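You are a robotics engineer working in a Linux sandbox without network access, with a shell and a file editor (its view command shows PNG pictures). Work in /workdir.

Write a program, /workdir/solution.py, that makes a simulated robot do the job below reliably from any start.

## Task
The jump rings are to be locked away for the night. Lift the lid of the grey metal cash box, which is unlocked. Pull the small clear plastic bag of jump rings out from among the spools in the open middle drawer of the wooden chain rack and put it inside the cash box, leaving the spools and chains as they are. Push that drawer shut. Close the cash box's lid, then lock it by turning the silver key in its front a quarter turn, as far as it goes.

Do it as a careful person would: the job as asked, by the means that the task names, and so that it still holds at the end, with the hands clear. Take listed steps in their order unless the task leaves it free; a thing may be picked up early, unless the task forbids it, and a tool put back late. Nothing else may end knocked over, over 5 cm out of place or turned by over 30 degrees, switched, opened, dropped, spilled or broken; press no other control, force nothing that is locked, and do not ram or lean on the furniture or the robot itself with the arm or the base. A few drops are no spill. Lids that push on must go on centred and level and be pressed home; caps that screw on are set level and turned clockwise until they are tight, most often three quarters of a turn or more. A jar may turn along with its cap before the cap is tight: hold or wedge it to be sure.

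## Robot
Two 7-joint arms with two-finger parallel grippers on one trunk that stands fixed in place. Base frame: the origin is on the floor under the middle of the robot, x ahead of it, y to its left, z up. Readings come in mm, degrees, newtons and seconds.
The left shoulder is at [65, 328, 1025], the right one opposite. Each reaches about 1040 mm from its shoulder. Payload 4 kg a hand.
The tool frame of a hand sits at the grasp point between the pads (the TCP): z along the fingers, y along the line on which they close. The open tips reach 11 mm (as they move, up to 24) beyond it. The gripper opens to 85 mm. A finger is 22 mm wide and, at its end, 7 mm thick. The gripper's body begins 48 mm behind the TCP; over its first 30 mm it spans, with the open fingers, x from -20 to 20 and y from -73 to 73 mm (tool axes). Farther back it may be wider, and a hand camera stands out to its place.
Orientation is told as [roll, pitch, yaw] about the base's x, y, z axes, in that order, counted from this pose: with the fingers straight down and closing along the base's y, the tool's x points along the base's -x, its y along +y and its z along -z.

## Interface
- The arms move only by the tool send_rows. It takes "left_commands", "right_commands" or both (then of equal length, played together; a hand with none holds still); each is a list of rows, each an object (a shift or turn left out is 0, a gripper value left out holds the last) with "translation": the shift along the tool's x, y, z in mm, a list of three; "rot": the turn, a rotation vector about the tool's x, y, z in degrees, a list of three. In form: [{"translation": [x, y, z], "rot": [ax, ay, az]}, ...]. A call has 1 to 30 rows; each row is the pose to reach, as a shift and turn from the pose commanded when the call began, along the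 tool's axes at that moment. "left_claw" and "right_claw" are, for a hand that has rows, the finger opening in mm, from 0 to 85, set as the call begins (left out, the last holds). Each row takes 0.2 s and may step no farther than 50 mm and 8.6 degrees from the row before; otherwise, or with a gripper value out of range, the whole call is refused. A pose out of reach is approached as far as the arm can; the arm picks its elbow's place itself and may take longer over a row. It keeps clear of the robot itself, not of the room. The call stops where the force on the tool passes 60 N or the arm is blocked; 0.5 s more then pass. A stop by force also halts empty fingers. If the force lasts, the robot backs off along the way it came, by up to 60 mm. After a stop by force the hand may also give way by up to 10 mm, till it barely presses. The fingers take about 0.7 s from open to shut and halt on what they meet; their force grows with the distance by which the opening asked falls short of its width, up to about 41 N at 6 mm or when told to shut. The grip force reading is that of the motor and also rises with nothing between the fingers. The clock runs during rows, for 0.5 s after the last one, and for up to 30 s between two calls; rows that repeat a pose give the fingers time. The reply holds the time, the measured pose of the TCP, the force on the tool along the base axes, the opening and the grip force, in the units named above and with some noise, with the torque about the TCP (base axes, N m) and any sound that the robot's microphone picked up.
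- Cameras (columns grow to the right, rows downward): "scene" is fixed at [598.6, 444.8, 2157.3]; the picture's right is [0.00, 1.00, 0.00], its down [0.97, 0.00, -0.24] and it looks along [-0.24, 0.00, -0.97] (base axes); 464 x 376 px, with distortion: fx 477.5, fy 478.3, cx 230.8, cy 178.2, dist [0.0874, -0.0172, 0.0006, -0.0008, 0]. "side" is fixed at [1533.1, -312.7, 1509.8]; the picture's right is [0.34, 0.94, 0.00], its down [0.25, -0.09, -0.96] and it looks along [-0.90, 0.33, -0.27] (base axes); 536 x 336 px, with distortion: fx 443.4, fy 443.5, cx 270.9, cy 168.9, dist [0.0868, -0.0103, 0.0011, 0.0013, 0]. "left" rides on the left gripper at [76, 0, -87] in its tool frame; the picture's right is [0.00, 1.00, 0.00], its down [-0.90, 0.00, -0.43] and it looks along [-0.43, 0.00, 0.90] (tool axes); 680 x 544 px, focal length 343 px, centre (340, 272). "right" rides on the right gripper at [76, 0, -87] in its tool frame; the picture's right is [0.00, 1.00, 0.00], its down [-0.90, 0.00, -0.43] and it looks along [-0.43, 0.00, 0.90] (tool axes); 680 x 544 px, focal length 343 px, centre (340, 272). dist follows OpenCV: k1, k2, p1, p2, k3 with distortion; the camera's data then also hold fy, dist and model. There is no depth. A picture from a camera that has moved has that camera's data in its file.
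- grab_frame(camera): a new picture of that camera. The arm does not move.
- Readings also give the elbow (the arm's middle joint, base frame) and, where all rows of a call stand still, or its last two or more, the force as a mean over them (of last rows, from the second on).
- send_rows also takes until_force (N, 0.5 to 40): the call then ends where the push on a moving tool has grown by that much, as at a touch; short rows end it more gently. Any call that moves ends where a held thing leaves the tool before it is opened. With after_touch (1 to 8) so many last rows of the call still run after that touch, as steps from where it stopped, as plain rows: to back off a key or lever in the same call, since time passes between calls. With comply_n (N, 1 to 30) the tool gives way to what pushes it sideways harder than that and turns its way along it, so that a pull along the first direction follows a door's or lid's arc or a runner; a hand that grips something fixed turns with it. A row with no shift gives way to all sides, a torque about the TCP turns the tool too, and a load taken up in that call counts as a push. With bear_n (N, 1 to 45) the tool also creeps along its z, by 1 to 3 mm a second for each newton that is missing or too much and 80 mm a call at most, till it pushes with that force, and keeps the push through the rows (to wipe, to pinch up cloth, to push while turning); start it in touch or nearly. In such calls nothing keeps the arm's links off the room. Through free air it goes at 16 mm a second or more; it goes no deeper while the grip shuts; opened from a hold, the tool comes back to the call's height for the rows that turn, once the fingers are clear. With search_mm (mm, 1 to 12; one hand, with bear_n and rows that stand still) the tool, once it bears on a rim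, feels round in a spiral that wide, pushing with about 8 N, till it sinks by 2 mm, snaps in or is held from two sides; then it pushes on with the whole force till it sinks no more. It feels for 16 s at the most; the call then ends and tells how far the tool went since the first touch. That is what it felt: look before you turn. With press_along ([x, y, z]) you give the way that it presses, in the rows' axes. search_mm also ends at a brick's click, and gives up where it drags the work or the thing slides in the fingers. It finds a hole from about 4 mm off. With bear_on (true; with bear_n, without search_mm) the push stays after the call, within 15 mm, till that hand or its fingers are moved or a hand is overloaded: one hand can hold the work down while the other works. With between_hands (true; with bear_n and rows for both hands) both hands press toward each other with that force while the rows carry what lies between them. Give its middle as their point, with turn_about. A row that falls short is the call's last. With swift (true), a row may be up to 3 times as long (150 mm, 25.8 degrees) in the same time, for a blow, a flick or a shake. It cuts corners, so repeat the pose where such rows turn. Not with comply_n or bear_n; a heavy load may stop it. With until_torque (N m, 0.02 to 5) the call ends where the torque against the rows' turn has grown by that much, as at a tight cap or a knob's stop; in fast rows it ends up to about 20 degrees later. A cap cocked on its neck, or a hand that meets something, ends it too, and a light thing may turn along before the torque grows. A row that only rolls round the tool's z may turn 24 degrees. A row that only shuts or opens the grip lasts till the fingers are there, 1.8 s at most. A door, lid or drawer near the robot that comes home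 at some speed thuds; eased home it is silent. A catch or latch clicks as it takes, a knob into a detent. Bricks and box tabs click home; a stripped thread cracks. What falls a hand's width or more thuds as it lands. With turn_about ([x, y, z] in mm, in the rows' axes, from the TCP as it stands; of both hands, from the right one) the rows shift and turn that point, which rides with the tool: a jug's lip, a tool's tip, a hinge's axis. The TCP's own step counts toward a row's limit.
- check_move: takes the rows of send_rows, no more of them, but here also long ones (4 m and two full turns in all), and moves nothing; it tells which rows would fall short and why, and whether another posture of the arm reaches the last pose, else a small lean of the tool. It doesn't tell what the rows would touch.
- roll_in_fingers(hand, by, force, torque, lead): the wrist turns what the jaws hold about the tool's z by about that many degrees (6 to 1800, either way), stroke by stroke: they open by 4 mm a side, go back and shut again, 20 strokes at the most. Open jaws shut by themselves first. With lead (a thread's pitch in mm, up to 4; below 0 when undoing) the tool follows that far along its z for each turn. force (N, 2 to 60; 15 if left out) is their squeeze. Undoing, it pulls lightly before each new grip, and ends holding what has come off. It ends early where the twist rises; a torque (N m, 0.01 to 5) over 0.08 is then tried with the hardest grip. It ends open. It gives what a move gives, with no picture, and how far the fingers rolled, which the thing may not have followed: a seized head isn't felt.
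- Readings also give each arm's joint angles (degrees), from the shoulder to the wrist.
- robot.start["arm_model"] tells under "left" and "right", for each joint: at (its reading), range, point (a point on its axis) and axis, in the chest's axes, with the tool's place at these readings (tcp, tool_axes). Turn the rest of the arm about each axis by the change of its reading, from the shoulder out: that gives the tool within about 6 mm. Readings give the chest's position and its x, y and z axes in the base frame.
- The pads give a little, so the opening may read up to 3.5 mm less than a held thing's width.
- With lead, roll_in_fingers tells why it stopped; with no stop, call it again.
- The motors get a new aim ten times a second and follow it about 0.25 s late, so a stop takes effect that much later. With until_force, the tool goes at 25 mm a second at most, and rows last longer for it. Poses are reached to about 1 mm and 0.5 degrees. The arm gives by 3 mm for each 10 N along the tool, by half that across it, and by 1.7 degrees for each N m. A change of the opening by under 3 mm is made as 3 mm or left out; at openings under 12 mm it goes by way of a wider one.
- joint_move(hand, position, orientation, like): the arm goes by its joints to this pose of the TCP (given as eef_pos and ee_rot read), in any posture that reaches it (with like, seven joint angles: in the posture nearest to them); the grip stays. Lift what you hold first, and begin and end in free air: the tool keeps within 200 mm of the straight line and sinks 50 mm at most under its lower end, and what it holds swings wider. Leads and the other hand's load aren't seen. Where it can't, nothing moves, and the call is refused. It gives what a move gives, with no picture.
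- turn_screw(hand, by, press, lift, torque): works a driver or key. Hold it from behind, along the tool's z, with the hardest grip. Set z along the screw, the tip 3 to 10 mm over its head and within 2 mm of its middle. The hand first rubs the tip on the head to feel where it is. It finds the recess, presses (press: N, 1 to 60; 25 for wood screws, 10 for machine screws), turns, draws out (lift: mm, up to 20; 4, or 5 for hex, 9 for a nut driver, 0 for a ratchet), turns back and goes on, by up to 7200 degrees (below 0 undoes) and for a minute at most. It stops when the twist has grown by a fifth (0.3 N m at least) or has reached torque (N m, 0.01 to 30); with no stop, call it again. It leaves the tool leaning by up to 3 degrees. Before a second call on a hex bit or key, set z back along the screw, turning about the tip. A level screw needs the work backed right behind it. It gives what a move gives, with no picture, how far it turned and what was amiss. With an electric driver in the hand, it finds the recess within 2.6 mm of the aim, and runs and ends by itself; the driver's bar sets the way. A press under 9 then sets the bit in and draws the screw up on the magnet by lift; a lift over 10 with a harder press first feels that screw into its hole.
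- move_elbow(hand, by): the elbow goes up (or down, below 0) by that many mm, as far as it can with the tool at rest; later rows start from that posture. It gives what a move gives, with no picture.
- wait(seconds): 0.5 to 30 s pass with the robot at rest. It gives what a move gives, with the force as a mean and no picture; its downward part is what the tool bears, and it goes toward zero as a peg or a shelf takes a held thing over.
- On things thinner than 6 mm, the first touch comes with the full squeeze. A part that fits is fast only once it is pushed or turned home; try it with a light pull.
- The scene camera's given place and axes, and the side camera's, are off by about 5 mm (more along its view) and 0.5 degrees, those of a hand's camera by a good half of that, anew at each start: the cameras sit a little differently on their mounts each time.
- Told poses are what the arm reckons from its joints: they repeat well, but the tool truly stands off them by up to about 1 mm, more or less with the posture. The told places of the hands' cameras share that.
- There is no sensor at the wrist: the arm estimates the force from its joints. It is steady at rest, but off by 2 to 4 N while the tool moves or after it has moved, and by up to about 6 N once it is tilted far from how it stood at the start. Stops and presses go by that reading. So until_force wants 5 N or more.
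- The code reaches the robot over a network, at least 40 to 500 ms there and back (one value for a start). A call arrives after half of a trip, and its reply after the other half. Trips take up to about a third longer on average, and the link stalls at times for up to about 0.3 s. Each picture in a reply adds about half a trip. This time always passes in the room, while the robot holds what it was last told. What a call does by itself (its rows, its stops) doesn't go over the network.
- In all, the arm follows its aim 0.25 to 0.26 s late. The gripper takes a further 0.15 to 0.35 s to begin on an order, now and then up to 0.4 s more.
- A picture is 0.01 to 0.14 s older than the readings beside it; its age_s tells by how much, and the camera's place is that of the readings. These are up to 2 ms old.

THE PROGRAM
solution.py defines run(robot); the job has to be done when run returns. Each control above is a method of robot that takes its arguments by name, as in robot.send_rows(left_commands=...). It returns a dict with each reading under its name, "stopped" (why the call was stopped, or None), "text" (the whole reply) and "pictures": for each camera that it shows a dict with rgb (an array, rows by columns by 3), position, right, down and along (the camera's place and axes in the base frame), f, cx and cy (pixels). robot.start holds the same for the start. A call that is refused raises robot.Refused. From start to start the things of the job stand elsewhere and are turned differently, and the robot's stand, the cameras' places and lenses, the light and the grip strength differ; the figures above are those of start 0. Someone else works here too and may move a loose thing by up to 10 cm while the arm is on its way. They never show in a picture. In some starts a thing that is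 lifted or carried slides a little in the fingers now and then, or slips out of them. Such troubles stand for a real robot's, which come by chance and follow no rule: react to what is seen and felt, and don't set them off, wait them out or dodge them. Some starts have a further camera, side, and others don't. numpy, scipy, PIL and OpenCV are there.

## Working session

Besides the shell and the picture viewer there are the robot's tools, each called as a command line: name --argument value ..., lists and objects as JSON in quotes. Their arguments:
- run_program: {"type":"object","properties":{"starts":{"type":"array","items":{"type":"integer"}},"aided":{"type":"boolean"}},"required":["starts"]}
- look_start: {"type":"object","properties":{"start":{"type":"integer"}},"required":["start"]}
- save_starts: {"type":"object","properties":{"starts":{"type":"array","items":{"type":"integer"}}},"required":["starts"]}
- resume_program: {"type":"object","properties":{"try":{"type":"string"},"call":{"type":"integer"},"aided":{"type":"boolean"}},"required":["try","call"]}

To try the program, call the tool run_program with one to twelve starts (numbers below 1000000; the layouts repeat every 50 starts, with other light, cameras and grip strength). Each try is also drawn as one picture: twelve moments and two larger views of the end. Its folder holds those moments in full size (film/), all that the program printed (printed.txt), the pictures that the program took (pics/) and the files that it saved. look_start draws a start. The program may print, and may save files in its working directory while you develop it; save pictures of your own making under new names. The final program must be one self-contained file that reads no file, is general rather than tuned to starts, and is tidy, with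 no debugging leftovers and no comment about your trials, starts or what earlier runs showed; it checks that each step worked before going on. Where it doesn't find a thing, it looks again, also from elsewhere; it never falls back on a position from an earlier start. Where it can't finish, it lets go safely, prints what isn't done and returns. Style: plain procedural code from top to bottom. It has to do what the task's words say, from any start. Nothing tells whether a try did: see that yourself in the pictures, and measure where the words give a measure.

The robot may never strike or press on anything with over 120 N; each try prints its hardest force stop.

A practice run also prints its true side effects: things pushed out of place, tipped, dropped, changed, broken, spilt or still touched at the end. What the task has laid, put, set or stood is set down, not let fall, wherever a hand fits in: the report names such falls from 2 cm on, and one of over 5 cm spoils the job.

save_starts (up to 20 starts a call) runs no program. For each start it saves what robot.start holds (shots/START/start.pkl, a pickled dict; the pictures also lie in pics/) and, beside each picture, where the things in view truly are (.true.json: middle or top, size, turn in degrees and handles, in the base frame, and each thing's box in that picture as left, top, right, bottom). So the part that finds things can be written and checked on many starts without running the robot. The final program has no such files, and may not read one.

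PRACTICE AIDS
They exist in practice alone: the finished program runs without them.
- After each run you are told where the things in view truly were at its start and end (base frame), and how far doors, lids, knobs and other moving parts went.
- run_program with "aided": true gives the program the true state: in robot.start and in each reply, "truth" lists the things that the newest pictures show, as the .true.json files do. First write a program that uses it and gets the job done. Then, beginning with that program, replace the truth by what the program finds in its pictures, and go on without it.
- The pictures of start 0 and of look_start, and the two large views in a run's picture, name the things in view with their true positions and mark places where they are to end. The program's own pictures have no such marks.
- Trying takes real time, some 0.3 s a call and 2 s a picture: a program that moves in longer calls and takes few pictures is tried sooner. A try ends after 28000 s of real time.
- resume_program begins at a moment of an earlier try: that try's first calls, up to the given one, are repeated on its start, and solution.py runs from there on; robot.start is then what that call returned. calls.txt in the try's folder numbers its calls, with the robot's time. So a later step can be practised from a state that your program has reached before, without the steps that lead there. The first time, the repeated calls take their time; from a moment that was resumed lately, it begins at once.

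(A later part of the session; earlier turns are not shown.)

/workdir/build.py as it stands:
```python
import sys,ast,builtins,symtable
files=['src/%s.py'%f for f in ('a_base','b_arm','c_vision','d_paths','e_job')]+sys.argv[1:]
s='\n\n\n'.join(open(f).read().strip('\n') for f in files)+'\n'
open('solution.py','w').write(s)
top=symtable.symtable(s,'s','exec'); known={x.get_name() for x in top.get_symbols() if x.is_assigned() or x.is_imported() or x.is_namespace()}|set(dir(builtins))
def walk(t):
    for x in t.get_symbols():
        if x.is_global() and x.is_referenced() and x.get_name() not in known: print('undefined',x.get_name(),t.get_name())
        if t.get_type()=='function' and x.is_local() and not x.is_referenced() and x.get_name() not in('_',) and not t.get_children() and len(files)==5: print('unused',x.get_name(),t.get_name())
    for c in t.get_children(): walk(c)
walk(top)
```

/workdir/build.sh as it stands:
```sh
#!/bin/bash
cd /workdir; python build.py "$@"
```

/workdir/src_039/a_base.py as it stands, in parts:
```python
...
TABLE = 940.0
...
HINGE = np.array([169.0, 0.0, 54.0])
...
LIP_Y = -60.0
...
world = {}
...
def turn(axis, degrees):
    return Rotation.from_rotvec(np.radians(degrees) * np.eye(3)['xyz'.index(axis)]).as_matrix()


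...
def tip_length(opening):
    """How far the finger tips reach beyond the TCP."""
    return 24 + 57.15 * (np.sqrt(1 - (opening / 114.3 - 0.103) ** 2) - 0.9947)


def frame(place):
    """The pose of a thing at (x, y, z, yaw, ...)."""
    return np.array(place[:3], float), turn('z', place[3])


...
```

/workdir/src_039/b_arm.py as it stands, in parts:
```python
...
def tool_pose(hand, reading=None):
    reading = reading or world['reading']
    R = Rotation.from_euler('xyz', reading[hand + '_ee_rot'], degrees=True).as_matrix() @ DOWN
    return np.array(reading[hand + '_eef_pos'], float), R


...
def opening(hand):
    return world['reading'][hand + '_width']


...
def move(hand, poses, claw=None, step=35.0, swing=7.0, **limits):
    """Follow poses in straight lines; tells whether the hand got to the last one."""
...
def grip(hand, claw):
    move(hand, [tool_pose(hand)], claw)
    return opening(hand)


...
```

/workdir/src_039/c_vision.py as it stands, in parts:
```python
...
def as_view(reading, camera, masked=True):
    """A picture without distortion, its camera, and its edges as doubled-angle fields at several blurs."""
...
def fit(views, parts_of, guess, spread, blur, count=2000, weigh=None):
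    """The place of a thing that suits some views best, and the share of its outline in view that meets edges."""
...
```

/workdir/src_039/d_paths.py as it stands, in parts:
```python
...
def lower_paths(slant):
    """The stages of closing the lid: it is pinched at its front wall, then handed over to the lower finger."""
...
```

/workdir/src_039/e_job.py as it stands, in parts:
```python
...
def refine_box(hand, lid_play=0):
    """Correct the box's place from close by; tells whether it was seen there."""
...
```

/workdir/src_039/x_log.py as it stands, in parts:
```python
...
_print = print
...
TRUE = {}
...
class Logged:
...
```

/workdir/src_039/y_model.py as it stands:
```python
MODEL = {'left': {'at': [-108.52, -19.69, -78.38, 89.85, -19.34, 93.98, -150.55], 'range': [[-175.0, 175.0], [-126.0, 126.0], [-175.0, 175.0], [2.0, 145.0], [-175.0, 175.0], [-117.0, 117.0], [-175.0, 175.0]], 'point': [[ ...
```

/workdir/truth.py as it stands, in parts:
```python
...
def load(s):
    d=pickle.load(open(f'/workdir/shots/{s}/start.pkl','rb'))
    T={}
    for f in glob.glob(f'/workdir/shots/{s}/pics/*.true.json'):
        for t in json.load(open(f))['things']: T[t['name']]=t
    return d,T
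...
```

View /workdir/v/a.png

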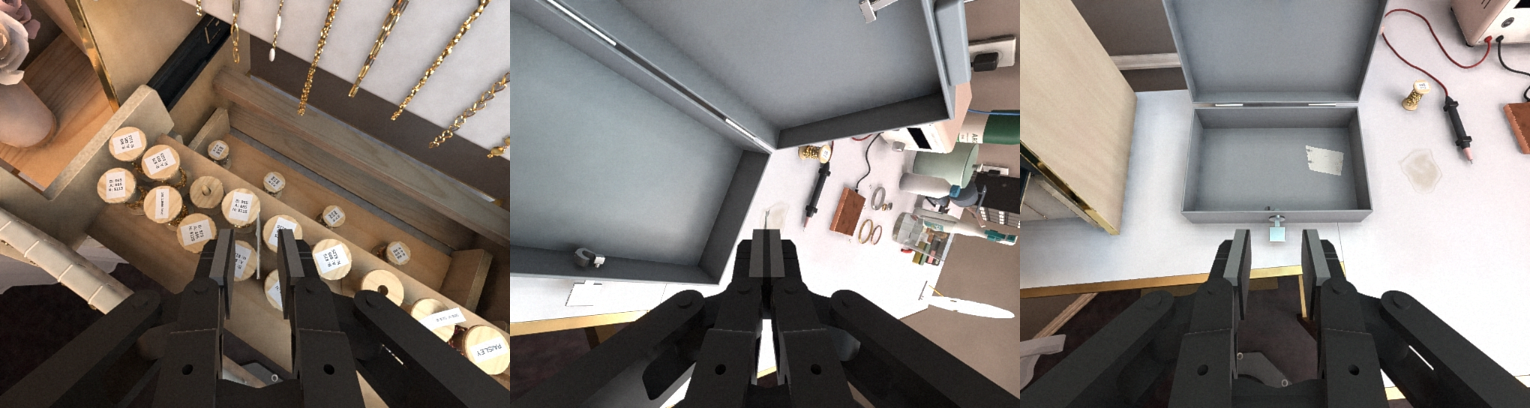

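```bash
cd /workdir && cat runs/02[0-9]_*/log.txt runs/03[0-1]_*/log.txt runs/041_*/log.txt 2>/dev/null | grep "PLAN stow_bag/lay_bag " | sed 's/.*(\(.*\)).*/\1/' | sort | uniq -c | sort -rn | head -30; cat simcarry.py
```

```text
      6 0, 30, -55, 5, -35
      6 0, 30, -42, 5, 0
      3 0, 30, -55, 5, 0
      2 70, 30, -55, 5, -35
      1 70, 0, -42, 42, 0
      1 0, 30, -42, 5, -35
      1 0, 0, -55, 30, 0
      1 0, -30, 42, 5, 0
from simplan import *
import simplan
simplan.VERB=False
for s in map(int,sys.argv[1:]):
    setup(s)
    for h in HANDS: F.setq(h,PARK.copy())
    world['box'][4]=105
    hs,so,q=plan(lambda *o:scan_path(0,*o),SCANS); F.setq(hs,q); tr,_=follow(hs,scan_path(0,*so)); sroom=clearance(hs,tr,True).min()
    h,o,q=plan(pinch_path,PINCHES); F.setq(h,q); follow(h,pinch_path(*o))
    p,R=pinch_path(*o)[2]; b=world['bag']
    world['held']=(b[:3]+np.array([[x,0,z] for x in(-21,21) for z in (0,-63)])@turn('z',b[3]).T-p)@R
    t=time.process_time()
    _,opt,_=plan(lambda *o:carry_path(h,*o),CARRIES,(h,),onward=True); c=rate(h,carry_path(h,*opt),onward=True)[1]
    path=carry_path(h,*opt)
    tr,sh=follow(h,path[:3]); room=clearance(h,tr,True).min(); tr2,sh2=follow(h,path[3:])
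    R=turn('z',opt[1])@turn('x',opt[2])@aim(0,opt[3]); K=np.array([R @ (x, y, -55) for x in (-25, 25) for y in (-66, 66)]); H=world['held']@R.T
    print(s,'scan',so,'%.0f'%sroom,h,o,'carry',round(c),opt,'room %.0f %.0f short %.1f'%(room,clearance(h,tr2).min(),max(sh,sh2)),'centre %.0f knuckle %.0f'%(H[:,2].mean()-H[:,2].min(),K[:,2].min()-H[:,2].min()),'%.1fs'%(time.process_time()-t),flush=True)
```

```bash
cd /workdir && cat > src/z_test.py <<'EOF'

def run(robot):
    robot = Logged(robot)
    world.update(robot=robot, reading=robot.start, model=MODEL)
    hand = 'left'
    def bag(tag=''):
        r = robot.grab_frame(camera=hand); _print(tag, TRUE.get('g'), 'w', opening(hand), tool_pose(hand)[0]); cv2.imwrite('s%s.png' % tag, r['pictures'][hand]['rgb'][:, :, ::-1])
    p, R = tool_pose(hand); _print(R[:, 2] * 100, R[:, 1] * 100)
    bag('a')
    for wider in (11, 14):
        grip(hand, opening(hand) + wider); bag('w%d' % wider)
    away = -14 * R[:, 2] + (0, 0, 8); far = -50 * R[:, 2] + (0, 0, 110)
    for k, t in enumerate((away / 2, away, away + (far - away) * .04, away + (far - away) * .08, away + (far - away) * .15)):
        move(hand, [(p + t, R)]); bag('m%d' % k)
EOF
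./build.sh src/x_log.py src/y_model.py src/z_test.py
```

```text
(no output)
```

resume_program --try "040_start709" --call 48 --aided true

```text
start 709: the program ran to its end; ended at 150 s after 15 calls; force stops 0; side effects: small bag of jump rings was let fall 3 cm into its place; picture: runs/042_start709/film.png
truly, at the start (base frame, mm): cash box lid middle [631.0, -186.0, 1016.0], turned to -0.0 degrees (shut 0.0, open 105.0); small bag of jump rings middle [560.0, 300.0, 1111.0], turned 31.0 degrees; middle chain drawer middle [521.0, 259.0, 1106.0], slid to 125.0 (shut 0.0, open 125.0); cash box key middle [542.0, -175.0, 969.0], turned to 90.0 degrees (shut 0.0, open 90.0); gold cable chain middle [480.0, 333.0, 1126.0]; gold ring chain middle [480.0, 354.0, 1125.0]; gold wheat chain middle [480.0, 315.0, 1127.0]; gold bar chain middle [479.0, 373.0, 1124.0]; gold rolo chain middle [479.0, 293.0, 1124.0]; fine gold chain middle [479.0, 394.0, 1124.0]; gold figaro chain middle [480.0, 273.0, 1125.0]; left looped gold chain middle [482.0, 318.0, 1062.0]; double gold curb chain middle [480.0, 414.0, 1128.0]; green enamel chain middle [480.0, 254.0, 1126.0]; rainbow enamel chain middle [480.0, 215.0, 1127.0]; gold cable chain spool middle [546.0, 341.0, 1102.0], turned -90.0 degrees
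truly, at the end (base frame, mm): cash box lid middle [764.0, -195.0, 1075.0], turned to 105.0 degrees (shut 0.0, open 105.0); small bag of jump rings middle [651.0, -260.0, 943.0], turned -18.0 degrees; cash box top [639.0, -185.0, 943.0], turned -94.0 degrees; middle chain drawer middle [521.0, 259.0, 1106.0], slid to 125.0 (shut 0.0, open 125.0); cash box key middle [542.0, -176.0, 969.0], turned to 90.0 degrees (shut 0.0, open 90.0); cash box middle [633.0, -185.0, 966.0], turned -94.0 degrees; spare gold rope chain spool middle [750.0, -430.0, 962.0], turned -90.0 degrees; welding stylus middle [688.0, -495.0, 948.0], turned -90.0 degrees; antique gold rope chain middle [583.0, 96.0, 997.0]; gift box lid middle [950.0, -350.0, 968.0], turned -90.0 degrees; gift box middle [950.0, -350.0, 957.0], turned -90.0 degrees; garnet bead chain middle [479.0, 96.0, 1124.0]; garnet bead chain spool middle [545.0, 129.0, 1102.0], turned -90.0 degrees; stylus lead middle [886.0, -493.0, 943.0]; pink bead chain spool middle [580.0, 147.0, 1102.0], turned -90.0 degrees; large gold paperclip chain middle [640.0, 99.0, 1248.0]
truly, parts that move: cash box lid turns from 0 (shut) to 105 (open) degrees: -0 at the start, -0 to 105 on the way, 105 at the end; middle chain drawer slides from 0 (shut) to 125 (open) mm: 125 at the start, 125 to 125 on the way, 125 at the end; cash box key turns from 0 (shut) to 90 (open) degrees: 90 at the start, 90 to 90 on the way, 90 at the end; top chain drawer slides from 0 (shut) to 125 (open) mm: 0 at the start, 0 to 0 on the way, 0 at the end
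[ 37.  -56.1 -74.1] [ 33.5 -66.3  66.9]
a ([651.0, -266.0, 970.0], 0.0, 54, [943.0, 998.0]) w 0.8 [ 652.  -230.5 1003. ]
w11 ([651.0, -260.0, 943.0], -18.0, 90, [943.0, 944.0]) w 12.0 [ 651.9 -230.4 1003.2]
w14 ([651.0, -260.0, 943.0], -18.0, 90, [943.0, 944.0]) w 26.0 [ 651.9 -230.4 1003.2]
m0 ([651.0, -260.0, 943.0], -18.0, 90, [943.0, 944.0]) w 26.0 [ 649.1 -226.3 1011.2]
m1 ([651.0, -260.0, 943.0], -18.0, 90, [943.0, 944.0]) w 26.0 [ 647.  -222.5 1021.4]
m2 ([651.0, -260.0, 943.0], -18.0, 90, [943.0, 944.0]) w 26.0 [ 646.4 -222.  1027.5]
m3 ([651.0, -260.0, 943.0], -18.0, 90, [943.0, 944.0]) w 26.0 [ 645.4 -221.  1031.8]
m4 ([651.0, -260.0, 943.0], -18.0, 90, [943.0, 944.0]) w 26.0 [ 645.3 -219.2 1040.2]
```

```bash
cd /workdir && ./build.sh >/dev/null; md5sum solution.py; cp solution.py final_039.py
```

```text
7fd9e19c06292e6beadfb46a2744d236  solution.py
```

run_program --starts '[710,711,713,714,715,716,717,718,719]'

```text
start 710: the program ran to its end; ended at 269 s after 102 calls; force stops 0; side effects: none; picture: runs/043_start710/film.png
truly, at the start (base frame, mm): cash box lid middle [661.0, 105.0, 1016.0], turned to -0.0 degrees (shut 0.0, open 105.0); small bag of jump rings middle [610.0, 650.0, 1111.0], turned 31.0 degrees; middle chain drawer middle [571.0, 609.0, 1106.0], slid to 125.0 (shut 0.0, open 125.0); cash box key middle [572.0, 91.0, 969.0], turned to 90.0 degrees (shut 0.0, open 90.0); garnet bead chain spool middle [595.0, 479.0, 1102.0], turned -90.0 degrees; pink bead chain spool middle [630.0, 497.0, 1102.0], turned -90.0 degrees; antique gold rope chain middle [633.0, 446.0, 997.0]; red enamel chain spool middle [596.0, 552.0, 1109.0], turned -90.0 degrees; tagged empty spool middle [628.0, 532.0, 1102.0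], turned -90.0 degrees; rose gold cable chain middle [634.0, 491.0, 999.0]; empty spool middle [628.0, 566.0, 1102.0], turned -90.0 degrees; green enamel chain spool middle [596.0, 621.0, 1102.0], turned -90.0 degrees; gold paperclip chain spool middle [629.0, 604.0, 1102.0], turned -90.0 degrees; gold rolo chain spool middle [595.0, 657.0, 1102.0], turned -90.0 degrees; gold bangle middle [710.0, -420.0, 943.0], turned -90.0 degrees; gold figaro chain spool middle [626.0, 640.0, 1102.0], turned -90.0 degrees
truly, at the end (base frame, mm): cash box lid middle [624.0, 98.0, 1016.0], turned to -0.0 degrees (shut 0.0, open 105.0); small bag of jump rings middle [649.0, 60.0, 943.0], turned -13.0 degrees; middle chain drawer middle [696.0, 609.0, 1106.0], slid to 0.0 (shut 0.0, open 125.0); cash box key middle [534.0, 97.0, 974.0], turned to -0.0 degrees (shut 0.0, open 90.0)
truly, parts that move: cash box lid turns from 0 (shut) to 105 (open) degrees: -0 at the start, -0 to 105 on the way, -0 at the end; middle chain drawer slides from 0 (shut) to 125 (open) mm: 125 at the start, -0 to 125 on the way, 0 at the end; cash box key turns from 0 (shut) to 90 (open) degrees: 90 at the start, -0 to 90 on the way, -0 at the end; welder power key slides from 0 (shut) to 2 (open) mm: -0 at the start, -0 to -0 on the way, -0 at the end; top chain drawer slides from 0 (shut) to 125 (open) mm: 0 at the start, 0 to 0 on the way, 0 at the end

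start 711: the program ran to its end; ended at 290 s after 101 calls; force stops 0; side effects: none; picture: runs/043_start711/film.png
truly, at the start (base frame, mm): cash box lid middle [714.0, -185.0, 1016.0], turned to -0.0 degrees (shut 0.0, open 105.0); small bag of jump rings middle [660.0, 300.0, 1111.0], turned 31.0 degrees; middle chain drawer middle [621.0, 259.0, 1106.0], slid to 125.0 (shut 0.0, open 125.0); cash box key middle [624.0, -195.0, 969.0], turned to 90.0 degrees (shut 0.0, open 90.0); left looped gold chain middle [582.0, 318.0, 1062.0]; gold cable chain spool middle [646.0, 341.0, 1102.0], turned -90.0 degrees; gold rolo chain spool middle [645.0, 307.0, 1102.0], turned -90.0 degrees; gold ring chain spool middle [650.0, 373.0, 1102.0], turned -90.0 degrees; green enamel chain spool middle [646.0, 271.0, 1102.0], turned -90.0 degrees; gold bar chain spool middle [644.0, 410.0, 1102.0], turned -90.0 degrees; red enamel chain spool middle [646.0, 202.0, 1109.0], turned -90.0 degrees; gold wheat chain spool middle [678.0, 325.0, 1102.0], turned -90.0 degrees; short empty spool middle [677.0, 357.0, 1093.0], turned -90.0 degrees; fine gold chain spool middle [675.0, 391.0, 1104.0], turned -90.0 degrees; gold figaro chain spool middle [676.0, 290.0, 1102.0], turned -90.0 degrees; gold curb chain spool middle [674.0, 421.0, 1104.0], turned -90.0 degrees
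truly, at the end (base frame, mm): cash box lid middle [708.0, -179.0, 1016.0], turned to -0.0 degrees (shut 0.0, open 105.0); small bag of jump rings middle [740.0, -251.0, 943.0], turned 2.0 degrees; cash box top [715.0, -177.0, 943.0], turned -82.0 degrees; middle chain drawer middle [746.0, 259.0, 1106.0], slid to 0.0 (shut 0.0, open 125.0); cash box key middle [618.0, -190.0, 974.0], turned to -0.0 degrees (shut 0.0, open 90.0)
truly, parts that move: cash box lid turns from 0 (shut) to 105 (open) degrees: -0 at the start, -0 to 105 on the way, -0 at the end; middle chain drawer slides from 0 (shut) to 125 (open) mm: 125 at the start, -0 to 125 on the way, 0 at the end; cash box key turns from 0 (shut) to 90 (open) degrees: 90 at the start, -0 to 90 on the way, -0 at the end; top chain drawer slides from 0 (shut) to 125 (open) mm: 0 at the start, 0 to 0 on the way, 0 at the end

start 713: the program ran to its end; ended at 309 s after 100 calls; force stops 0; side effects: none; picture: runs/043_start713/film.png
truly, at the start (base frame, mm): cash box lid middle [610.0, -270.0, 1016.0], turned to -0.0 degrees (shut 0.0, open 105.0); small bag of jump rings middle [560.0, 300.0, 1111.0], turned 31.0 degrees; middle chain drawer middle [521.0, 259.0, 1106.0], slid to 125.0 (shut 0.0, open 125.0); cash box key middle [520.0, -275.0, 969.0], turned to 90.0 degrees (shut 0.0, open 90.0); gold cable chain middle [480.0, 333.0, 1126.0]; gold ring chain middle [480.0, 354.0, 1125.0]; gold wheat chain middle [480.0, 315.0, 1127.0]; gold bar chain middle [479.0, 373.0, 1124.0]; gold rolo chain middle [479.0, 293.0, 1124.0]; fine gold chain middle [479.0, 394.0, 1124.0]; gold figaro chain middle [480.0, 273.0, 1125.0]; left looped gold chain middle [482.0, 318.0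, 1062.0]; double gold curb chain middle [480.0, 414.0, 1128.0]; green enamel chain middle [480.0, 254.0, 1126.0]; rainbow enamel chain middle [480.0, 215.0, 1127.0]; gold cable chain spool middle [546.0, 341.0, 1102.0], turned -90.0 degrees
truly, at the end (base frame, mm): cash box lid middle [605.0, -274.0, 1016.0], turned to -0.0 degrees (shut 0.0, open 105.0); small bag of jump rings middle [639.0, -316.0, 943.0], turned 10.0 degrees; cash box top [613.0, -272.0, 943.0], turned -85.0 degrees; middle chain drawer middle [646.0, 259.0, 1106.0], slid to 0.0 (shut 0.0, open 125.0); cash box key middle [515.0, -280.0, 974.0], turned to -0.0 degrees (shut 0.0, open 90.0)
truly, parts that move: cash box lid turns from 0 (shut) to 105 (open) degrees: -0 at the start, -0 to 105 on the way, -0 at the end; middle chain drawer slides from 0 (shut) to 125 (open) mm: 125 at the start, -0 to 125 on the way, 0 at the end; cash box key turns from 0 (shut) to 90 (open) degrees: 90 at the start, -0 to 90 on the way, -0 at the end; weld energy dial turns from 0 (shut) to 90 (open) degrees: 0 at the start, 0 to 0 on the way, 0 at the end; top chain drawer slides from 0 (shut) to 125 (open) mm: 0 at the start, 0 to 0 on the way, 0 at the end; welder power key slides from 0 (shut) to 2 (open) mm: -0 at the start, -0 to -0 on the way, -0 at the end

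start 714: the program ran to its end; ended at 266 s after 101 calls; force stops 0; side effects: none; picture: runs/043_start714/film.png
truly, at the start (base frame, mm): cash box lid middle [644.0, -288.0, 1016.0], turned to -0.0 degrees (shut 0.0, open 105.0); small bag of jump rings middle [560.0, 200.0, 1111.0], turned 31.0 degrees; middle chain drawer middle [521.0, 159.0, 1106.0], slid to 125.0 (shut 0.0, open 125.0); cash box key middle [555.0, -274.0, 969.0], turned to 90.0 degrees (shut 0.0, open 90.0); double gold curb chain middle [480.0, 314.0, 1128.0]; fine gold chain middle [479.0, 294.0, 1124.0]; gold bar chain middle [479.0, 273.0, 1124.0]; gold ring chain middle [480.0, 254.0, 1125.0]; gold bar chain spool middle [544.0, 310.0, 1102.0], turned -90.0 degrees; gold ring chain spool middle [550.0, 273.0, 1102.0], turned -90.0 degrees; gold cable chain spool middle [546.0, 241.0, 1102.0], turned -90.0 degrees; gold curb chain spool middle [574.0, 321.0, 1104.0], turned -90.0 degrees; fine gold chain spool middle [575.0, 291.0, 1104.0], turned -90.0 degrees; gold rolo chain spool middle [545.0, 207.0, 1102.0], turned -90.0 degrees; short empty spool middle [577.0, 257.0, 1093.0], turned -90.0 degrees; gold wheat chain spool middle [578.0, 225.0, 1102.0], turned -90.0 degrees
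truly, at the end (base frame, mm): cash box lid middle [639.0, -290.0, 1016.0], turned to -0.0 degrees (shut 0.0, open 105.0); small bag of jump rings middle [663.0, -251.0, 943.0], turned -1.0 degrees; middle chain drawer middle [646.0, 159.0, 1106.0], slid to 0.0 (shut 0.0, open 125.0); cash box key middle [549.0, -277.0, 974.0], turned to -0.0 degrees (shut 0.0, open 90.0)
truly, parts that move: cash box lid turns from 0 (shut) to 105 (open) degrees: -0 at the start, -0 to 105 on the way, -0 at the end; middle chain drawer slides from 0 (shut) to 125 (open) mm: 125 at the start, -0 to 125 on the way, 0 at the end; cash box key turns from 0 (shut) to 90 (open) degrees: 90 at the start, -0 to 90 on the way, -0 at the end; top chain drawer slides from 0 (shut) to 125 (open) mm: 0 at the start, 0 to 0 on the way, 0 at the end; bottom chain drawer slides from 0 (shut) to 125 (open) mm: 0 at the start, 0 to 0 on the way, 0 at the end

start 715: the program ran to its end; ended at 259 s after 99 calls; force stops 0; side effects: none; picture: runs/043_start715/film.png
truly, at the start (base frame, mm): cash box lid middle [596.0, -118.0, 1016.0], turned to -0.0 degrees (shut 0.0, open 105.0); small bag of jump rings middle [560.0, 350.0, 1111.0], turned 31.0 degrees; middle chain drawer middle [521.0, 309.0, 1106.0], slid to 125.0 (shut 0.0, open 125.0); cash box key middle [507.0, -133.0, 969.0], turned to 90.0 degrees (shut 0.0, open 90.0); gold rolo chain middle [479.0, 343.0, 1124.0]; gold figaro chain middle [480.0, 323.0, 1125.0]; gold wheat chain middle [480.0, 365.0, 1127.0]; green enamel chain middle [480.0, 304.0, 1126.0]; gold cable chain middle [480.0, 383.0, 1126.0]; gold paperclip chain middle [480.0, 285.0, 1127.0]; gold ring chain middle [480.0, 404.0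, 1125.0]; rainbow enamel chain middle [480.0, 265.0, 1127.0]; left looped gold chain middle [482.0, 368.0, 1062.0]; gold bar chain middle [479.0, 423.0, 1124.0]; red enamel chain middle [480.0, 245.0, 1125.0]; right looped gold chain middle [482.0, 244.0, 1064.0]
truly, at the end (base frame, mm): cash box lid middle [592.0, -115.0, 1016.0], turned to -0.0 degrees (shut 0.0, open 105.0); small bag of jump rings middle [633.0, -180.0, 943.0], turned 14.0 degrees; cash box top [599.0, -112.0, 943.0], turned -78.0 degrees; middle chain drawer middle [646.0, 309.0, 1106.0], slid to 0.0 (shut 0.0, open 125.0); cash box key middle [503.0, -131.0, 974.0], turned to 0.0 degrees (shut 0.0, open 90.0)
truly, parts that move: cash box lid turns from 0 (shut) to 105 (open) degrees: -0 at the start, -0 to 105 on the way, -0 at the end; middle chain drawer slides from 0 (shut) to 125 (open) mm: 125 at the start, -0 to 125 on the way, 0 at the end; cash box key turns from 0 (shut) to 90 (open) degrees: 90 at the start, -0 to 90 on the way, 0 at the end; top chain drawer slides from 0 (shut) to 125 (open) mm: 0 at the start, 0 to 0 on the way, 0 at the end

start 716: the program ran to its end; ended at 265 s after 100 calls; force stops 0; side effects: none; picture: runs/043_start716/film.png
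truly, at the start (base frame, mm): cash box lid middle [641.0, -137.0, 1016.0], turned to -0.0 degrees (shut 0.0, open 105.0); small bag of jump rings middle [610.0, 400.0, 1111.0], turned 31.0 degrees; middle chain drawer middle [571.0, 359.0, 1106.0], slid to 125.0 (shut 0.0, open 125.0); cash box key middle [551.0, -132.0, 969.0], turned to 90.0 degrees (shut 0.0, open 90.0); gold paperclip chain middle [530.0, 335.0, 1127.0]; green enamel chain middle [530.0, 354.0, 1126.0]; rainbow enamel chain middle [530.0, 315.0, 1127.0]; gold figaro chain middle [530.0, 373.0, 1125.0]; red enamel chain middle [530.0, 295.0, 1125.0]; gold rolo chain middle [529.0, 393.0, 1124.0]; blue enamel chain middle [529.0, 275.0, 1124.0]; green bead chain middle [529.0, 255.0, 1123.0]; gold wheat chain middle [530.0, 415.0, 1127.0]; right looped gold chain middle [532.0, 294.0, 1064.0]; gold cable chain middle [530.0, 433.0, 1126.0]; pink bead chain middle [529.0, 236.0, 1124.0]
truly, at the end (base frame, mm): cash box lid middle [634.0, -141.0, 1016.0], turned to -0.0 degrees (shut 0.0, open 105.0); small bag of jump rings middle [661.0, -220.0, 943.0], turned 2.0 degrees; middle chain drawer middle [696.0, 359.0, 1106.0], slid to 0.0 (shut 0.0, open 125.0); cash box key middle [544.0, -136.0, 974.0], turned to 0.0 degrees (shut 0.0, open 90.0)
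truly, parts that move: cash box lid turns from 0 (shut) to 105 (open) degrees: -0 at the start, -0 to 105 on the way, -0 at the end; middle chain drawer slides from 0 (shut) to 125 (open) mm: 125 at the start, -0 to 125 on the way, 0 at the end; cash box key turns from 0 (shut) to 90 (open) degrees: 90 at the start, -0 to 90 on the way, 0 at the end; welder power key slides from 0 (shut) to 2 (open) mm: -0 at the start, -0 to -0 on the way, -0 at the end; top chain drawer slides from 0 (shut) to 125 (open) mm: 0 at the start, 0 to 0 on the way, 0 at the end

start 717: the program ran to its end; ended at 256 s after 98 calls; force stops 0; side effects: none; picture: runs/043_start717/film.png
truly, at the start (base frame, mm): cash box lid middle [618.0, -37.0, 1016.0], turned to -0.0 degrees (shut 0.0, open 105.0); small bag of jump rings middle [560.0, 500.0, 1111.0], turned 31.0 degrees; middle chain drawer middle [521.0, 459.0, 1106.0], slid to 125.0 (shut 0.0, open 125.0); cash box key middle [528.0, -40.0, 969.0], turned to 90.0 degrees (shut 0.0, open 90.0); pink bead chain middle [479.0, 336.0, 1124.0]; green bead chain middle [479.0, 355.0, 1123.0]; turquoise bead chain middle [480.0, 317.0, 1125.0]; garnet bead chain middle [479.0, 296.0, 1124.0]; blue enamel chain middle [479.0, 375.0, 1124.0]; red enamel chain middle [480.0, 395.0, 1125.0]; rainbow enamel chain middle [480.0, 415.0, 1127.0]; right looped gold chain middle [482.0, 394.0, 1064.0]; green enamel chain middle [480.0, 454.0, 1126.0]; garnet bead chain spool middle [545.0, 329.0, 1102.0], turned -90.0 degrees; red enamel chain spool middle [546.0, 402.0, 1109.0], turned -90.0 degrees; pink bead chain spool middle [580.0, 347.0, 1102.0], turned -90.0 degrees
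truly, at the end (base frame, mm): cash box lid middle [615.0, -34.0, 1016.0], turned to -0.0 degrees (shut 0.0, open 105.0); small bag of jump rings middle [641.0, -67.0, 943.0], turned 6.0 degrees; middle chain drawer middle [646.0, 459.0, 1106.0], slid to 0.0 (shut 0.0, open 125.0); cash box key middle [525.0, -37.0, 974.0], turned to -0.0 degrees (shut 0.0, open 90.0)
truly, parts that move: cash box lid turns from 0 (shut) to 105 (open) degrees: -0 at the start, -0 to 105 on the way, -0 at the end; middle chain drawer slides from 0 (shut) to 125 (open) mm: 125 at the start, -0 to 125 on the way, 0 at the end; cash box key turns from 0 (shut) to 90 (open) degrees: 90 at the start, -0 to 90 on the way, -0 at the end; welder power key slides from 0 (shut) to 2 (open) mm: -0 at the start, -0 to -0 on the way, -0 at the end; top chain drawer slides from 0 (shut) to 125 (open) mm: 0 at the start, 0 to 0 on the way, 0 at the end

start 718: the program ran to its end; ended at 272 s after 99 calls; force stops 0; side effects: none; picture: runs/043_start718/film.png
truly, at the start (base frame, mm): cash box lid middle [635.0, -66.0, 1016.0], turned to -0.0 degrees (shut 0.0, open 105.0); small bag of jump rings middle [560.0, 400.0, 1111.0], turned 31.0 degrees; middle chain drawer middle [521.0, 359.0, 1106.0], slid to 125.0 (shut 0.0, open 125.0); cash box key middle [545.0, -78.0, 969.0], turned to 90.0 degrees (shut 0.0, open 90.0); gold paperclip chain middle [480.0, 335.0, 1127.0]; green enamel chain middle [480.0, 354.0, 1126.0]; rainbow enamel chain middle [480.0, 315.0, 1127.0]; gold figaro chain middle [480.0, 373.0, 1125.0]; red enamel chain middle [480.0, 295.0, 1125.0]; gold rolo chain middle [479.0, 393.0, 1124.0]; blue enamel chain middle [479.0, 275.0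, 1124.0]; green bead chain middle [479.0, 255.0, 1123.0]; gold wheat chain middle [480.0, 415.0, 1127.0]; right looped gold chain middle [482.0, 294.0, 1064.0]; left looped gold chain middle [482.0, 418.0, 1062.0]; turquoise bead chain middle [480.0, 217.0, 1125.0]
truly, at the end (base frame, mm): cash box lid middle [631.0, -67.0, 1016.0], turned to -0.0 degrees (shut 0.0, open 105.0); small bag of jump rings middle [665.0, -99.0, 943.0], turned 10.0 degrees; middle chain drawer middle [646.0, 359.0, 1106.0], slid to 0.0 (shut 0.0, open 125.0); cash box key middle [542.0, -80.0, 974.0], turned to -0.0 degrees (shut 0.0, open 90.0)
truly, parts that move: cash box lid turns from 0 (shut) to 105 (open) degrees: -0 at the start, -0 to 105 on the way, -0 at the end; middle chain drawer slides from 0 (shut) to 125 (open) mm: 125 at the start, -0 to 125 on the way, 0 at the end; cash box key turns from 0 (shut) to 90 (open) degrees: 90 at the start, -0 to 90 on the way, -0 at the end; top chain drawer slides from 0 (shut) to 125 (open) mm: 0 at the start, 0 to 0 on the way, 0 at the end

start 719: the program ran to its end; ended at 248 s after 98 calls; force stops 0; side effects: none; picture: runs/043_start719/film.png
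truly, at the start (base frame, mm): cash box lid middle [568.0, -24.0, 1016.0], turned to -0.0 degrees (shut 0.0, open 105.0); small bag of jump rings middle [510.0, 450.0, 1111.0], turned 31.0 degrees; middle chain drawer middle [471.0, 409.0, 1106.0], slid to 125.0 (shut 0.0, open 125.0); cash box key middle [478.0, -24.0, 969.0], turned to 90.0 degrees (shut 0.0, open 90.0); blue enamel chain middle [429.0, 325.0, 1124.0]; red enamel chain middle [430.0, 345.0, 1125.0]; green bead chain middle [429.0, 305.0, 1123.0]; rainbow enamel chain middle [430.0, 365.0, 1127.0]; pink bead chain middle [429.0, 286.0, 1124.0]; gold paperclip chain middle [430.0, 385.0, 1127.0]; turquoise bead chain middle [430.0, 267.0, 1125.0]; green enamel chain middle [430.0, 404.0, 1126.0]; right looped gold chain middle [432.0, 344.0, 1064.0]; gold rolo chain middle [429.0, 443.0, 1124.0]; red enamel chain spool middle [496.0, 352.0, 1109.0], turned -90.0 degrees; garnet bead chain spool middle [495.0, 279.0, 1102.0], turned -90.0 degrees
truly, at the end (base frame, mm): cash box lid middle [566.0, -21.0, 1016.0], turned to -0.0 degrees (shut 0.0, open 105.0); small bag of jump rings middle [592.0, -56.0, 943.0], turned 1.0 degrees; middle chain drawer middle [596.0, 409.0, 1106.0], slid to 0.0 (shut 0.0, open 125.0); cash box key middle [476.0, -21.0, 974.0], turned to -0.0 degrees (shut 0.0, open 90.0); chunky paperclip chain middle [590.0, 347.0, 1248.0]; long oval chain middle [589.0, 369.0, 1245.0]; rose gold heart chain middle [590.0, 268.0, 1251.0]; gold disc chain middle [590.0, 388.0, 1248.0]; large gold paperclip chain middle [590.0, 249.0, 1248.0]; gold heart chain middle [589.0, 406.0, 1244.0]; gold twist chain middle [589.0, 427.0, 1246.0]; double paperclip chain middle [589.0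, 447.0, 1246.0]; double gold cable chain middle [587.0, 466.0, 1232.0]
truly, parts that move: cash box lid turns from 0 (shut) to 105 (open) degrees: -0 at the start, -0 to 105 on the way, -0 at the end; middle chain drawer slides from 0 (shut) to 125 (open) mm: 125 at the start, -0 to 125 on the way, 0 at the end; cash box key turns from 0 (shut) to 90 (open) degrees: 90 at the start, -0 to 90 on the way, -0 at the end; top chain drawer slides from 0 (shut) to 125 (open) mm: 0 at the start, 0 to 0 on the way, 0 at the end
```

```bash
cd /workdir && cat drag.py; ./build.sh src/x_log.py; ls runs/043_start710/pics | grep png | tr '\n' ' '; awk '{printf "%s:%s:%s ", $1, int($2), substr($4,1,1)}' runs/043_start710/calls.txt; cat runs/043_start710/pics/022_left.json | head -c 600
```

```text
from dev import *
rows=[]
for d in sorted(sum([glob.glob('runs/%s_*'%r) for r in sys.argv[1:]],[])):
    if not os.path.exists(d+'/log.txt'): continue
    L=open(d+'/log.txt').read(); m=re.search(r'PLAN close_lid/approach_box/stand_by (\w+) \((.*?),?\)',L)
    if not m: continue
    def T(pat,i=0):
        f=sorted(glob.glob(d+'/*'+pat+'.pkl'))
        return pickle.load(open(f[i],'rb'))[2]['true']['box'] if -len(f)<=i<len(f) else None
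    seq=[T('survey-inspectbox'),T('closelid-approachbox-refinebox'),T('lowerlid-refinebox'),T('lowerlid-refinebox',1),T('closelid-inspectbox',-1),T('swingkey-refinebox',-1)]
    if any(s is None for s in seq): continue
    A=turn('z',seq[0][3]); dd=[np.r_[((b-a)[:3]@A)[:2],b[3]-a[3]] for a,b in zip(seq,seq[1:])]
    e=re.search(r'FIT close_lid/approach_box/refine_box .*? err \[(.*?)\]',L)[1].split()
    rows.append((m[2],d[5:].replace('start',''),m[1][0],' '.join('%3.0f%4.0f%5.1f |'%tuple(x) for x in dd),'err',*e[:5]))
for r in sorted(rows): print(*r)
000_left.png 000_right.png 000_scene.png 000_side.png 007_left.png 008_right.png 009_scene.png 010_side.png 011_left.png 012_right.png 015_left.png 019_left.png 023_left.png 026_left.png 033_left.png 038_left.png 041_left.png 043_left.png 047_left.png 050_left.png 058_left.png 067_left.png 077_left.png 080_left.png 084_left.png 092_left.png 095_left.png 103_left.png 106_left.png 114_left.png 117_left.png 125_left.png 1:1:s 2:8:j 3:10:s 4:17:j 5:17:g 6:18:g 7:19:g 8:19:g 9:19:g 10:19:g 11:53:j 12:53:g 13:58:j 14:62:j 15:62:g 16:69:j 17:71:s 18:71:g 19:76:s 20:76:g 21:78:s 22:85:s 23:86:s 24:92:j 25:92:g 26:99:j 27:102:j 28:104:s 29:104:g 30:105:s 31:105:g 32:106:s 33:106:g 34:109:j 35:111:j 36:111:g 37:112:s 38:116:s 39:116:g 40:118:s 41:119:s 42:121:s 43:123:s 44:130:s 45:130:g 46:133:s 47:136:s 48:137:s 49:138:s 50:141:s 51:145:j 52:145:g 53:153:j 54:159:j 55:160:s 56:165:s 57:168:s 58:169:s 59:173:j 60:173:g 61:181:j 62:181:g 63:191:j 64:192:s 65:192:g 66:197:s 67:198:s 68:202:s 69:204:s 70:205:s 71:207:s 72:207:g 73:215:s 74:215:g 75:217:s 76:219:s 77:220:s 78:221:s 79:223:s 80:228:j 81:229:g 82:233:j 83:234:s 84:234:g 85:236:s 86:238:s 87:240:s 88:243:s 89:244:s 90:246:s 91:246:g 92:251:j 93:252:s 94:252:g 95:254:s 96:256:s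 97:258:s 98:261:s 99:262:s 100:264:s 101:264:g 102:268:j cat: runs/043_start710/pics/022_left.json: No such file or directory
```

run_program --starts '[710]' --aided true

```text
start 710: the program ran to its end; ended at 267 s after 100 calls; force stops 0; side effects: none; picture: runs/044_start710/film.png
truly, at the start (base frame, mm): cash box lid middle [661.0, 105.0, 1016.0], turned to -0.0 degrees (shut 0.0, open 105.0); small bag of jump rings middle [610.0, 650.0, 1111.0], turned 31.0 degrees; middle chain drawer middle [571.0, 609.0, 1106.0], slid to 125.0 (shut 0.0, open 125.0); cash box key middle [572.0, 91.0, 969.0], turned to 90.0 degrees (shut 0.0, open 90.0); garnet bead chain spool middle [595.0, 479.0, 1102.0], turned -90.0 degrees; pink bead chain spool middle [630.0, 497.0, 1102.0], turned -90.0 degrees; antique gold rope chain middle [633.0, 446.0, 997.0]; red enamel chain spool middle [596.0, 552.0, 1109.0], turned -90.0 degrees; tagged empty spool middle [628.0, 532.0, 1102.0], turned -90.0 degrees; rose gold cable chain middle [634.0, 491.0, 999.0]; empty spool middle [628.0, 566.0, 1102.0], turned -90.0 degrees; green enamel chain spool middle [596.0, 621.0, 1102.0], turned -90.0 degrees; gold paperclip chain spool middle [629.0, 604.0, 1102.0], turned -90.0 degrees; gold rolo chain spool middle [595.0, 657.0, 1102.0], turned -90.0 degrees; gold bangle middle [710.0, -420.0, 943.0], turned -90.0 degrees; gold figaro chain spool middle [626.0, 640.0, 1102.0], turned -90.0 degrees
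truly, at the end (base frame, mm): cash box lid middle [657.0, 108.0, 1016.0], turned to -0.0 degrees (shut 0.0, open 105.0); small bag of jump rings middle [685.0, 77.0, 943.0], turned -2.0 degrees; middle chain drawer middle [696.0, 609.0, 1106.0], slid to 0.0 (shut 0.0, open 125.0); cash box key middle [568.0, 94.0, 974.0], turned to -0.0 degrees (shut 0.0, open 90.0)
truly, parts that move: cash box lid turns from 0 (shut) to 105 (open) degrees: -0 at the start, -0 to 105 on the way, -0 at the end; middle chain drawer slides from 0 (shut) to 125 (open) mm: 125 at the start, -0 to 125 on the way, 0 at the end; cash box key turns from 0 (shut) to 90 (open) degrees: 90 at the start, -0 to 90 on the way, -0 at the end; welder power key slides from 0 (shut) to 2 (open) mm: -0 at the start, -0 to -0 on the way, -0 at the end; top chain drawer slides from 0 (shut) to 125 (open) mm: 0 at the start, 0 to 0 on the way, 0 at the end
```

```bash
cd /workdir && cat > _t.py <<'EOF'
from dev import *
import json
d='runs/043_start710/pics/'
ims=[]
for n,lids in (('023',0),('033',105),('058',105),('080',105),('084',105),('092',58),('095',14),('103',0),('106',0),('125',0)):
    c=json.load(open(d+n+'_left.json')); c['rgb']=cv2.imread(d+n+'_left.png')[:,:,::-1]
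    v=as_view({'pictures':{'x':c}},'x')
    p,q=fit([v],box_parts,(570,92,TABLE,9,lids,45),(60,30,3,15,12*(0<lids<100)+1,50),6,20000)
    print(n,p,round(q,2))
    if n in('084','092','095','103'): ims.append(c['rgb'][:,:,::-1])
cv2.imwrite('v/a.png',cv2.resize(np.vstack([np.hstack(ims[:2]),np.hstack(ims[2:])]),None,fx=.8,fy=.8))
EOF
python _t.py; sed -n '/PLAN close_lid\/approach/,/PLAN lock/p' runs/044_start710/log.txt | sed 's/ q \[[^]]*\]//; s/close_lid\///' | grep -v LOOK | cut -c1-150
```

```text
023 [579.3  93.9 943.   12.1  -0.2  87.4] 0.42
033 [575.6  93.5 937.   12.3 106.   68.6] 0.56
058 [577.   92.6 941.5  11.9 105.3  88.9] 0.58
080 [575.6  94.2 937.   12.2 106.   67.8] 0.52
084 [582.   95.5 943.   12.1 105.6  23.7] 0.5
092 [578.6  92.4 942.8  12.5  52.3  44.9] 0.48
095 [587.5 120.6 941.9  10.7  27.   36.5] 0.17
103 [538.8  93.9 937.8   3.    0.3  89. ] 0.55
106 [539.6  94.2 938.1   2.8   0.1  82.2] 0.61
125 [538.3 100.6 938.1   1.7   0.4  -1.6] 0.7
PLAN approach_box/stand_by left (155,) [36. 34.  0. 40. 37. 71. 41.]
 63 j l t189 [ 727.6   64.1 1258.3] F [-2.5  0.  -0.4] w 0.0 
 64 s l t190 [ 727.6   63.7 1259.1] F [-2.9 -0.8 -0.7] w 33.9 
   FIT approach_box/refine_box box [583.2  91.4 939.9  12.  106.3  59.2] q 0.53 err [  1.7   2.1  -0.1  -0.7   1.3 -30.8]
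 66 s l t195 [ 801.4   77.1 1162.8] F [-2.2  0.3 -0.2] w 33.9 
 67 s l t196 [ 802.    77.3 1166.1] F [-0.7 -0.3  2. ] w 16.3 
 68 s l t200 [ 685.2   51.4 1154.3] F [-6.1  0.2  8. ] w 16.3 
 69 s l t201 [ 684.9   51.2 1154. ] F [-3.8 -0.6 -2.3] w 24.3 
 70 s l t202 [ 682.2   51.4 1148. ] F [-3.2  0.4 -2.9] w 24.3 
 71 s l t204 [ 681.8   51.  1147.9] F [-3.2 -0.6 -1.6] w 44.5 
   FIT lower_lid/refine_box box [580.   89.1 940.3  12.2  54.7  44. ] q 0.62 err [  0.    0.1   0.3   0.1   0.2 -46. ]
 73 s l t211 [ 592.3   29.9 1065.8] F [-3.4 -0.4 -1.9] w 44.8 
   FIT lower_lid/refine_box box [575.3  88.9 940.8  10.2  14.9  58.4] q 0.39 err [  0.1  -1.1   0.8  -0.1  -0.8 -31.6]
 75 s l t218 [ 585.7   28.6 1025.5] F [-3.9 -1.2  1.2] w 44.5 ["stopped in row 22 (left hand): the force on the tool changed by as much as was asked; 
 76 s l t224 [ 584.8   29.2 1018.4] F [-3.1 -0.2 -0.2] w 44.0 
 77 s l t226 [ 543.    19.1 1116.7] F [-2.9  0.3 -1.4] w 44.0 
PLAN inspect_box/stand_by left (0, 45) [ 57.   8.   2.  87.  43.  70. -77.]
 78 j l t231 [ 486.7   69.4 1193.8] F [-3.   0.2 -0.7] w 44.0 
   FIT inspect_box box [576.8  91.9 940.7  11.2   0.3  81.2] q 0.60 err [-0.6  3.1  0.7 -0.1  0.3 -8.8]
   FIT inspect_box box [641.8 205.7 937.7  -0.4 107.   87.4] q 0.18 err [ 85.5 101.9  -2.3 -11.8 107.   -2.6]
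PLAN lock_box/swing_key/approach_box/stand_by left (42,) [ 53.  10.  -6. 104.  48.  60. -92.]
```

View /workdir/v/a.png

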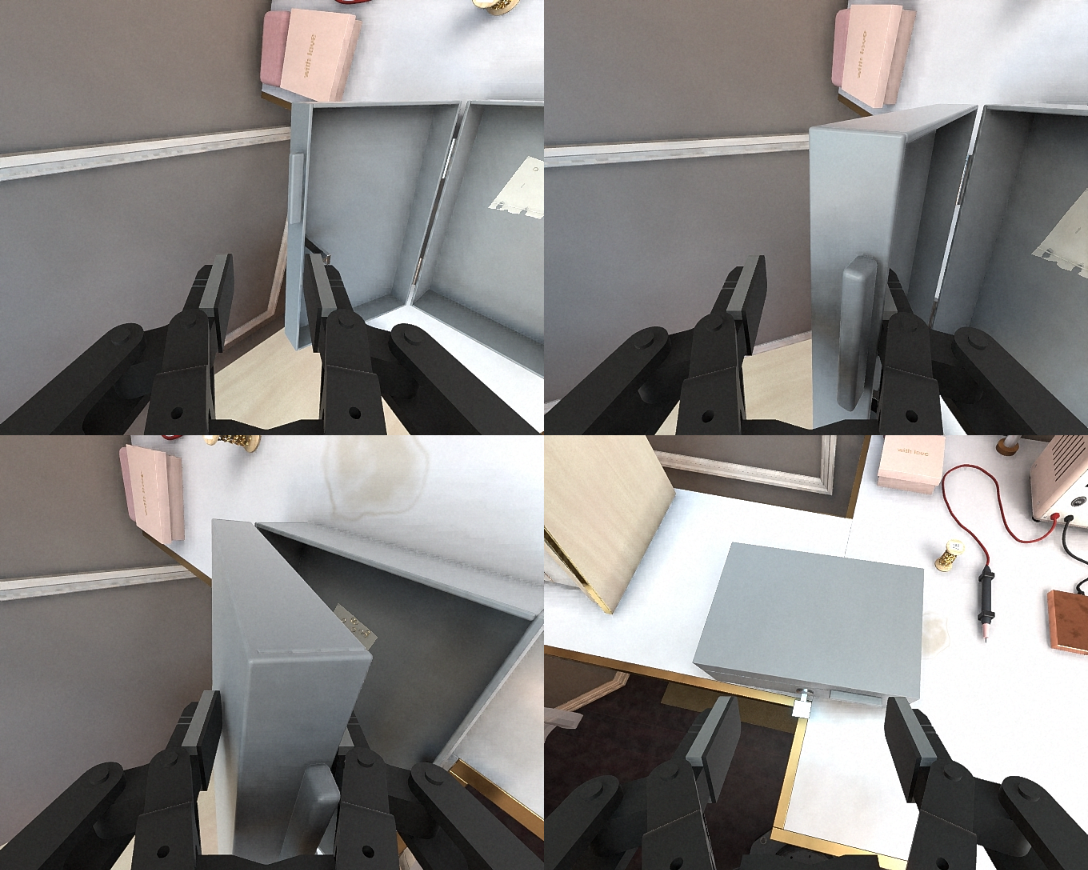

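```bash
cd /workdir && python - <<'EOF'
import pickle,glob
f=sorted(glob.glob('runs/044_start710/*lowerlid*.pkl'))[0]; w=pickle.load(open(f,'rb'))[2]; print(w['mount'],w['box'])
open('src/z_test.py','w').write('''
def run(robot):
    robot = Logged(robot)
    world.update(robot=robot, reading=robot.start, model=MODEL, mount={'left': np.array(%r)})
    hand = 'left'; world['box'] = np.array([582, 92, 940, 12, 58, 45.])
    refine_box(hand, 8); _print(world['box'], TRUE['box'])
    def show(tag):
        r = robot.grab_frame(camera=hand); b = TRUE['box']; p, R = tool_pose(hand); o, A = frame(b)
        rim = [((o + A @ (HINGE + turn('y', b[4]) @ (np.array([e[0], LIP_Y, e[1]]) - HINGE))) - p) @ R - (0, 0, tip_length(44)) for e in ((4, 55), (-9, 57), (1, 82))]
        _print(tag, b[:5], 'w', opening(hand), 'F', np.array(world['reading']['left_contact_force']), *[e[1:] for e in rim]); cv2.imwrite('s%%s.png' %% tag, r['pictures'][hand]['rgb'][:, :, ::-1])
    show('a'); st = lower_paths(155)[5]
    for k in range(0, 21, 2):
        move(hand, st[k:k + 2], step=10); show(k)
'''%w['mount']['left'].tolist())
EOF
./build.sh src/x_log.py src/y_model.py src/z_test.py
```

```text
{'left': array([4.69663707, 1.56624991, 0.50501083]), 'right': array([-1.51270289,  1.23555555, -3.38767709])} [583.23215772  91.43755286 939.87354481  11.95448039  58.
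  59.19565919]
```

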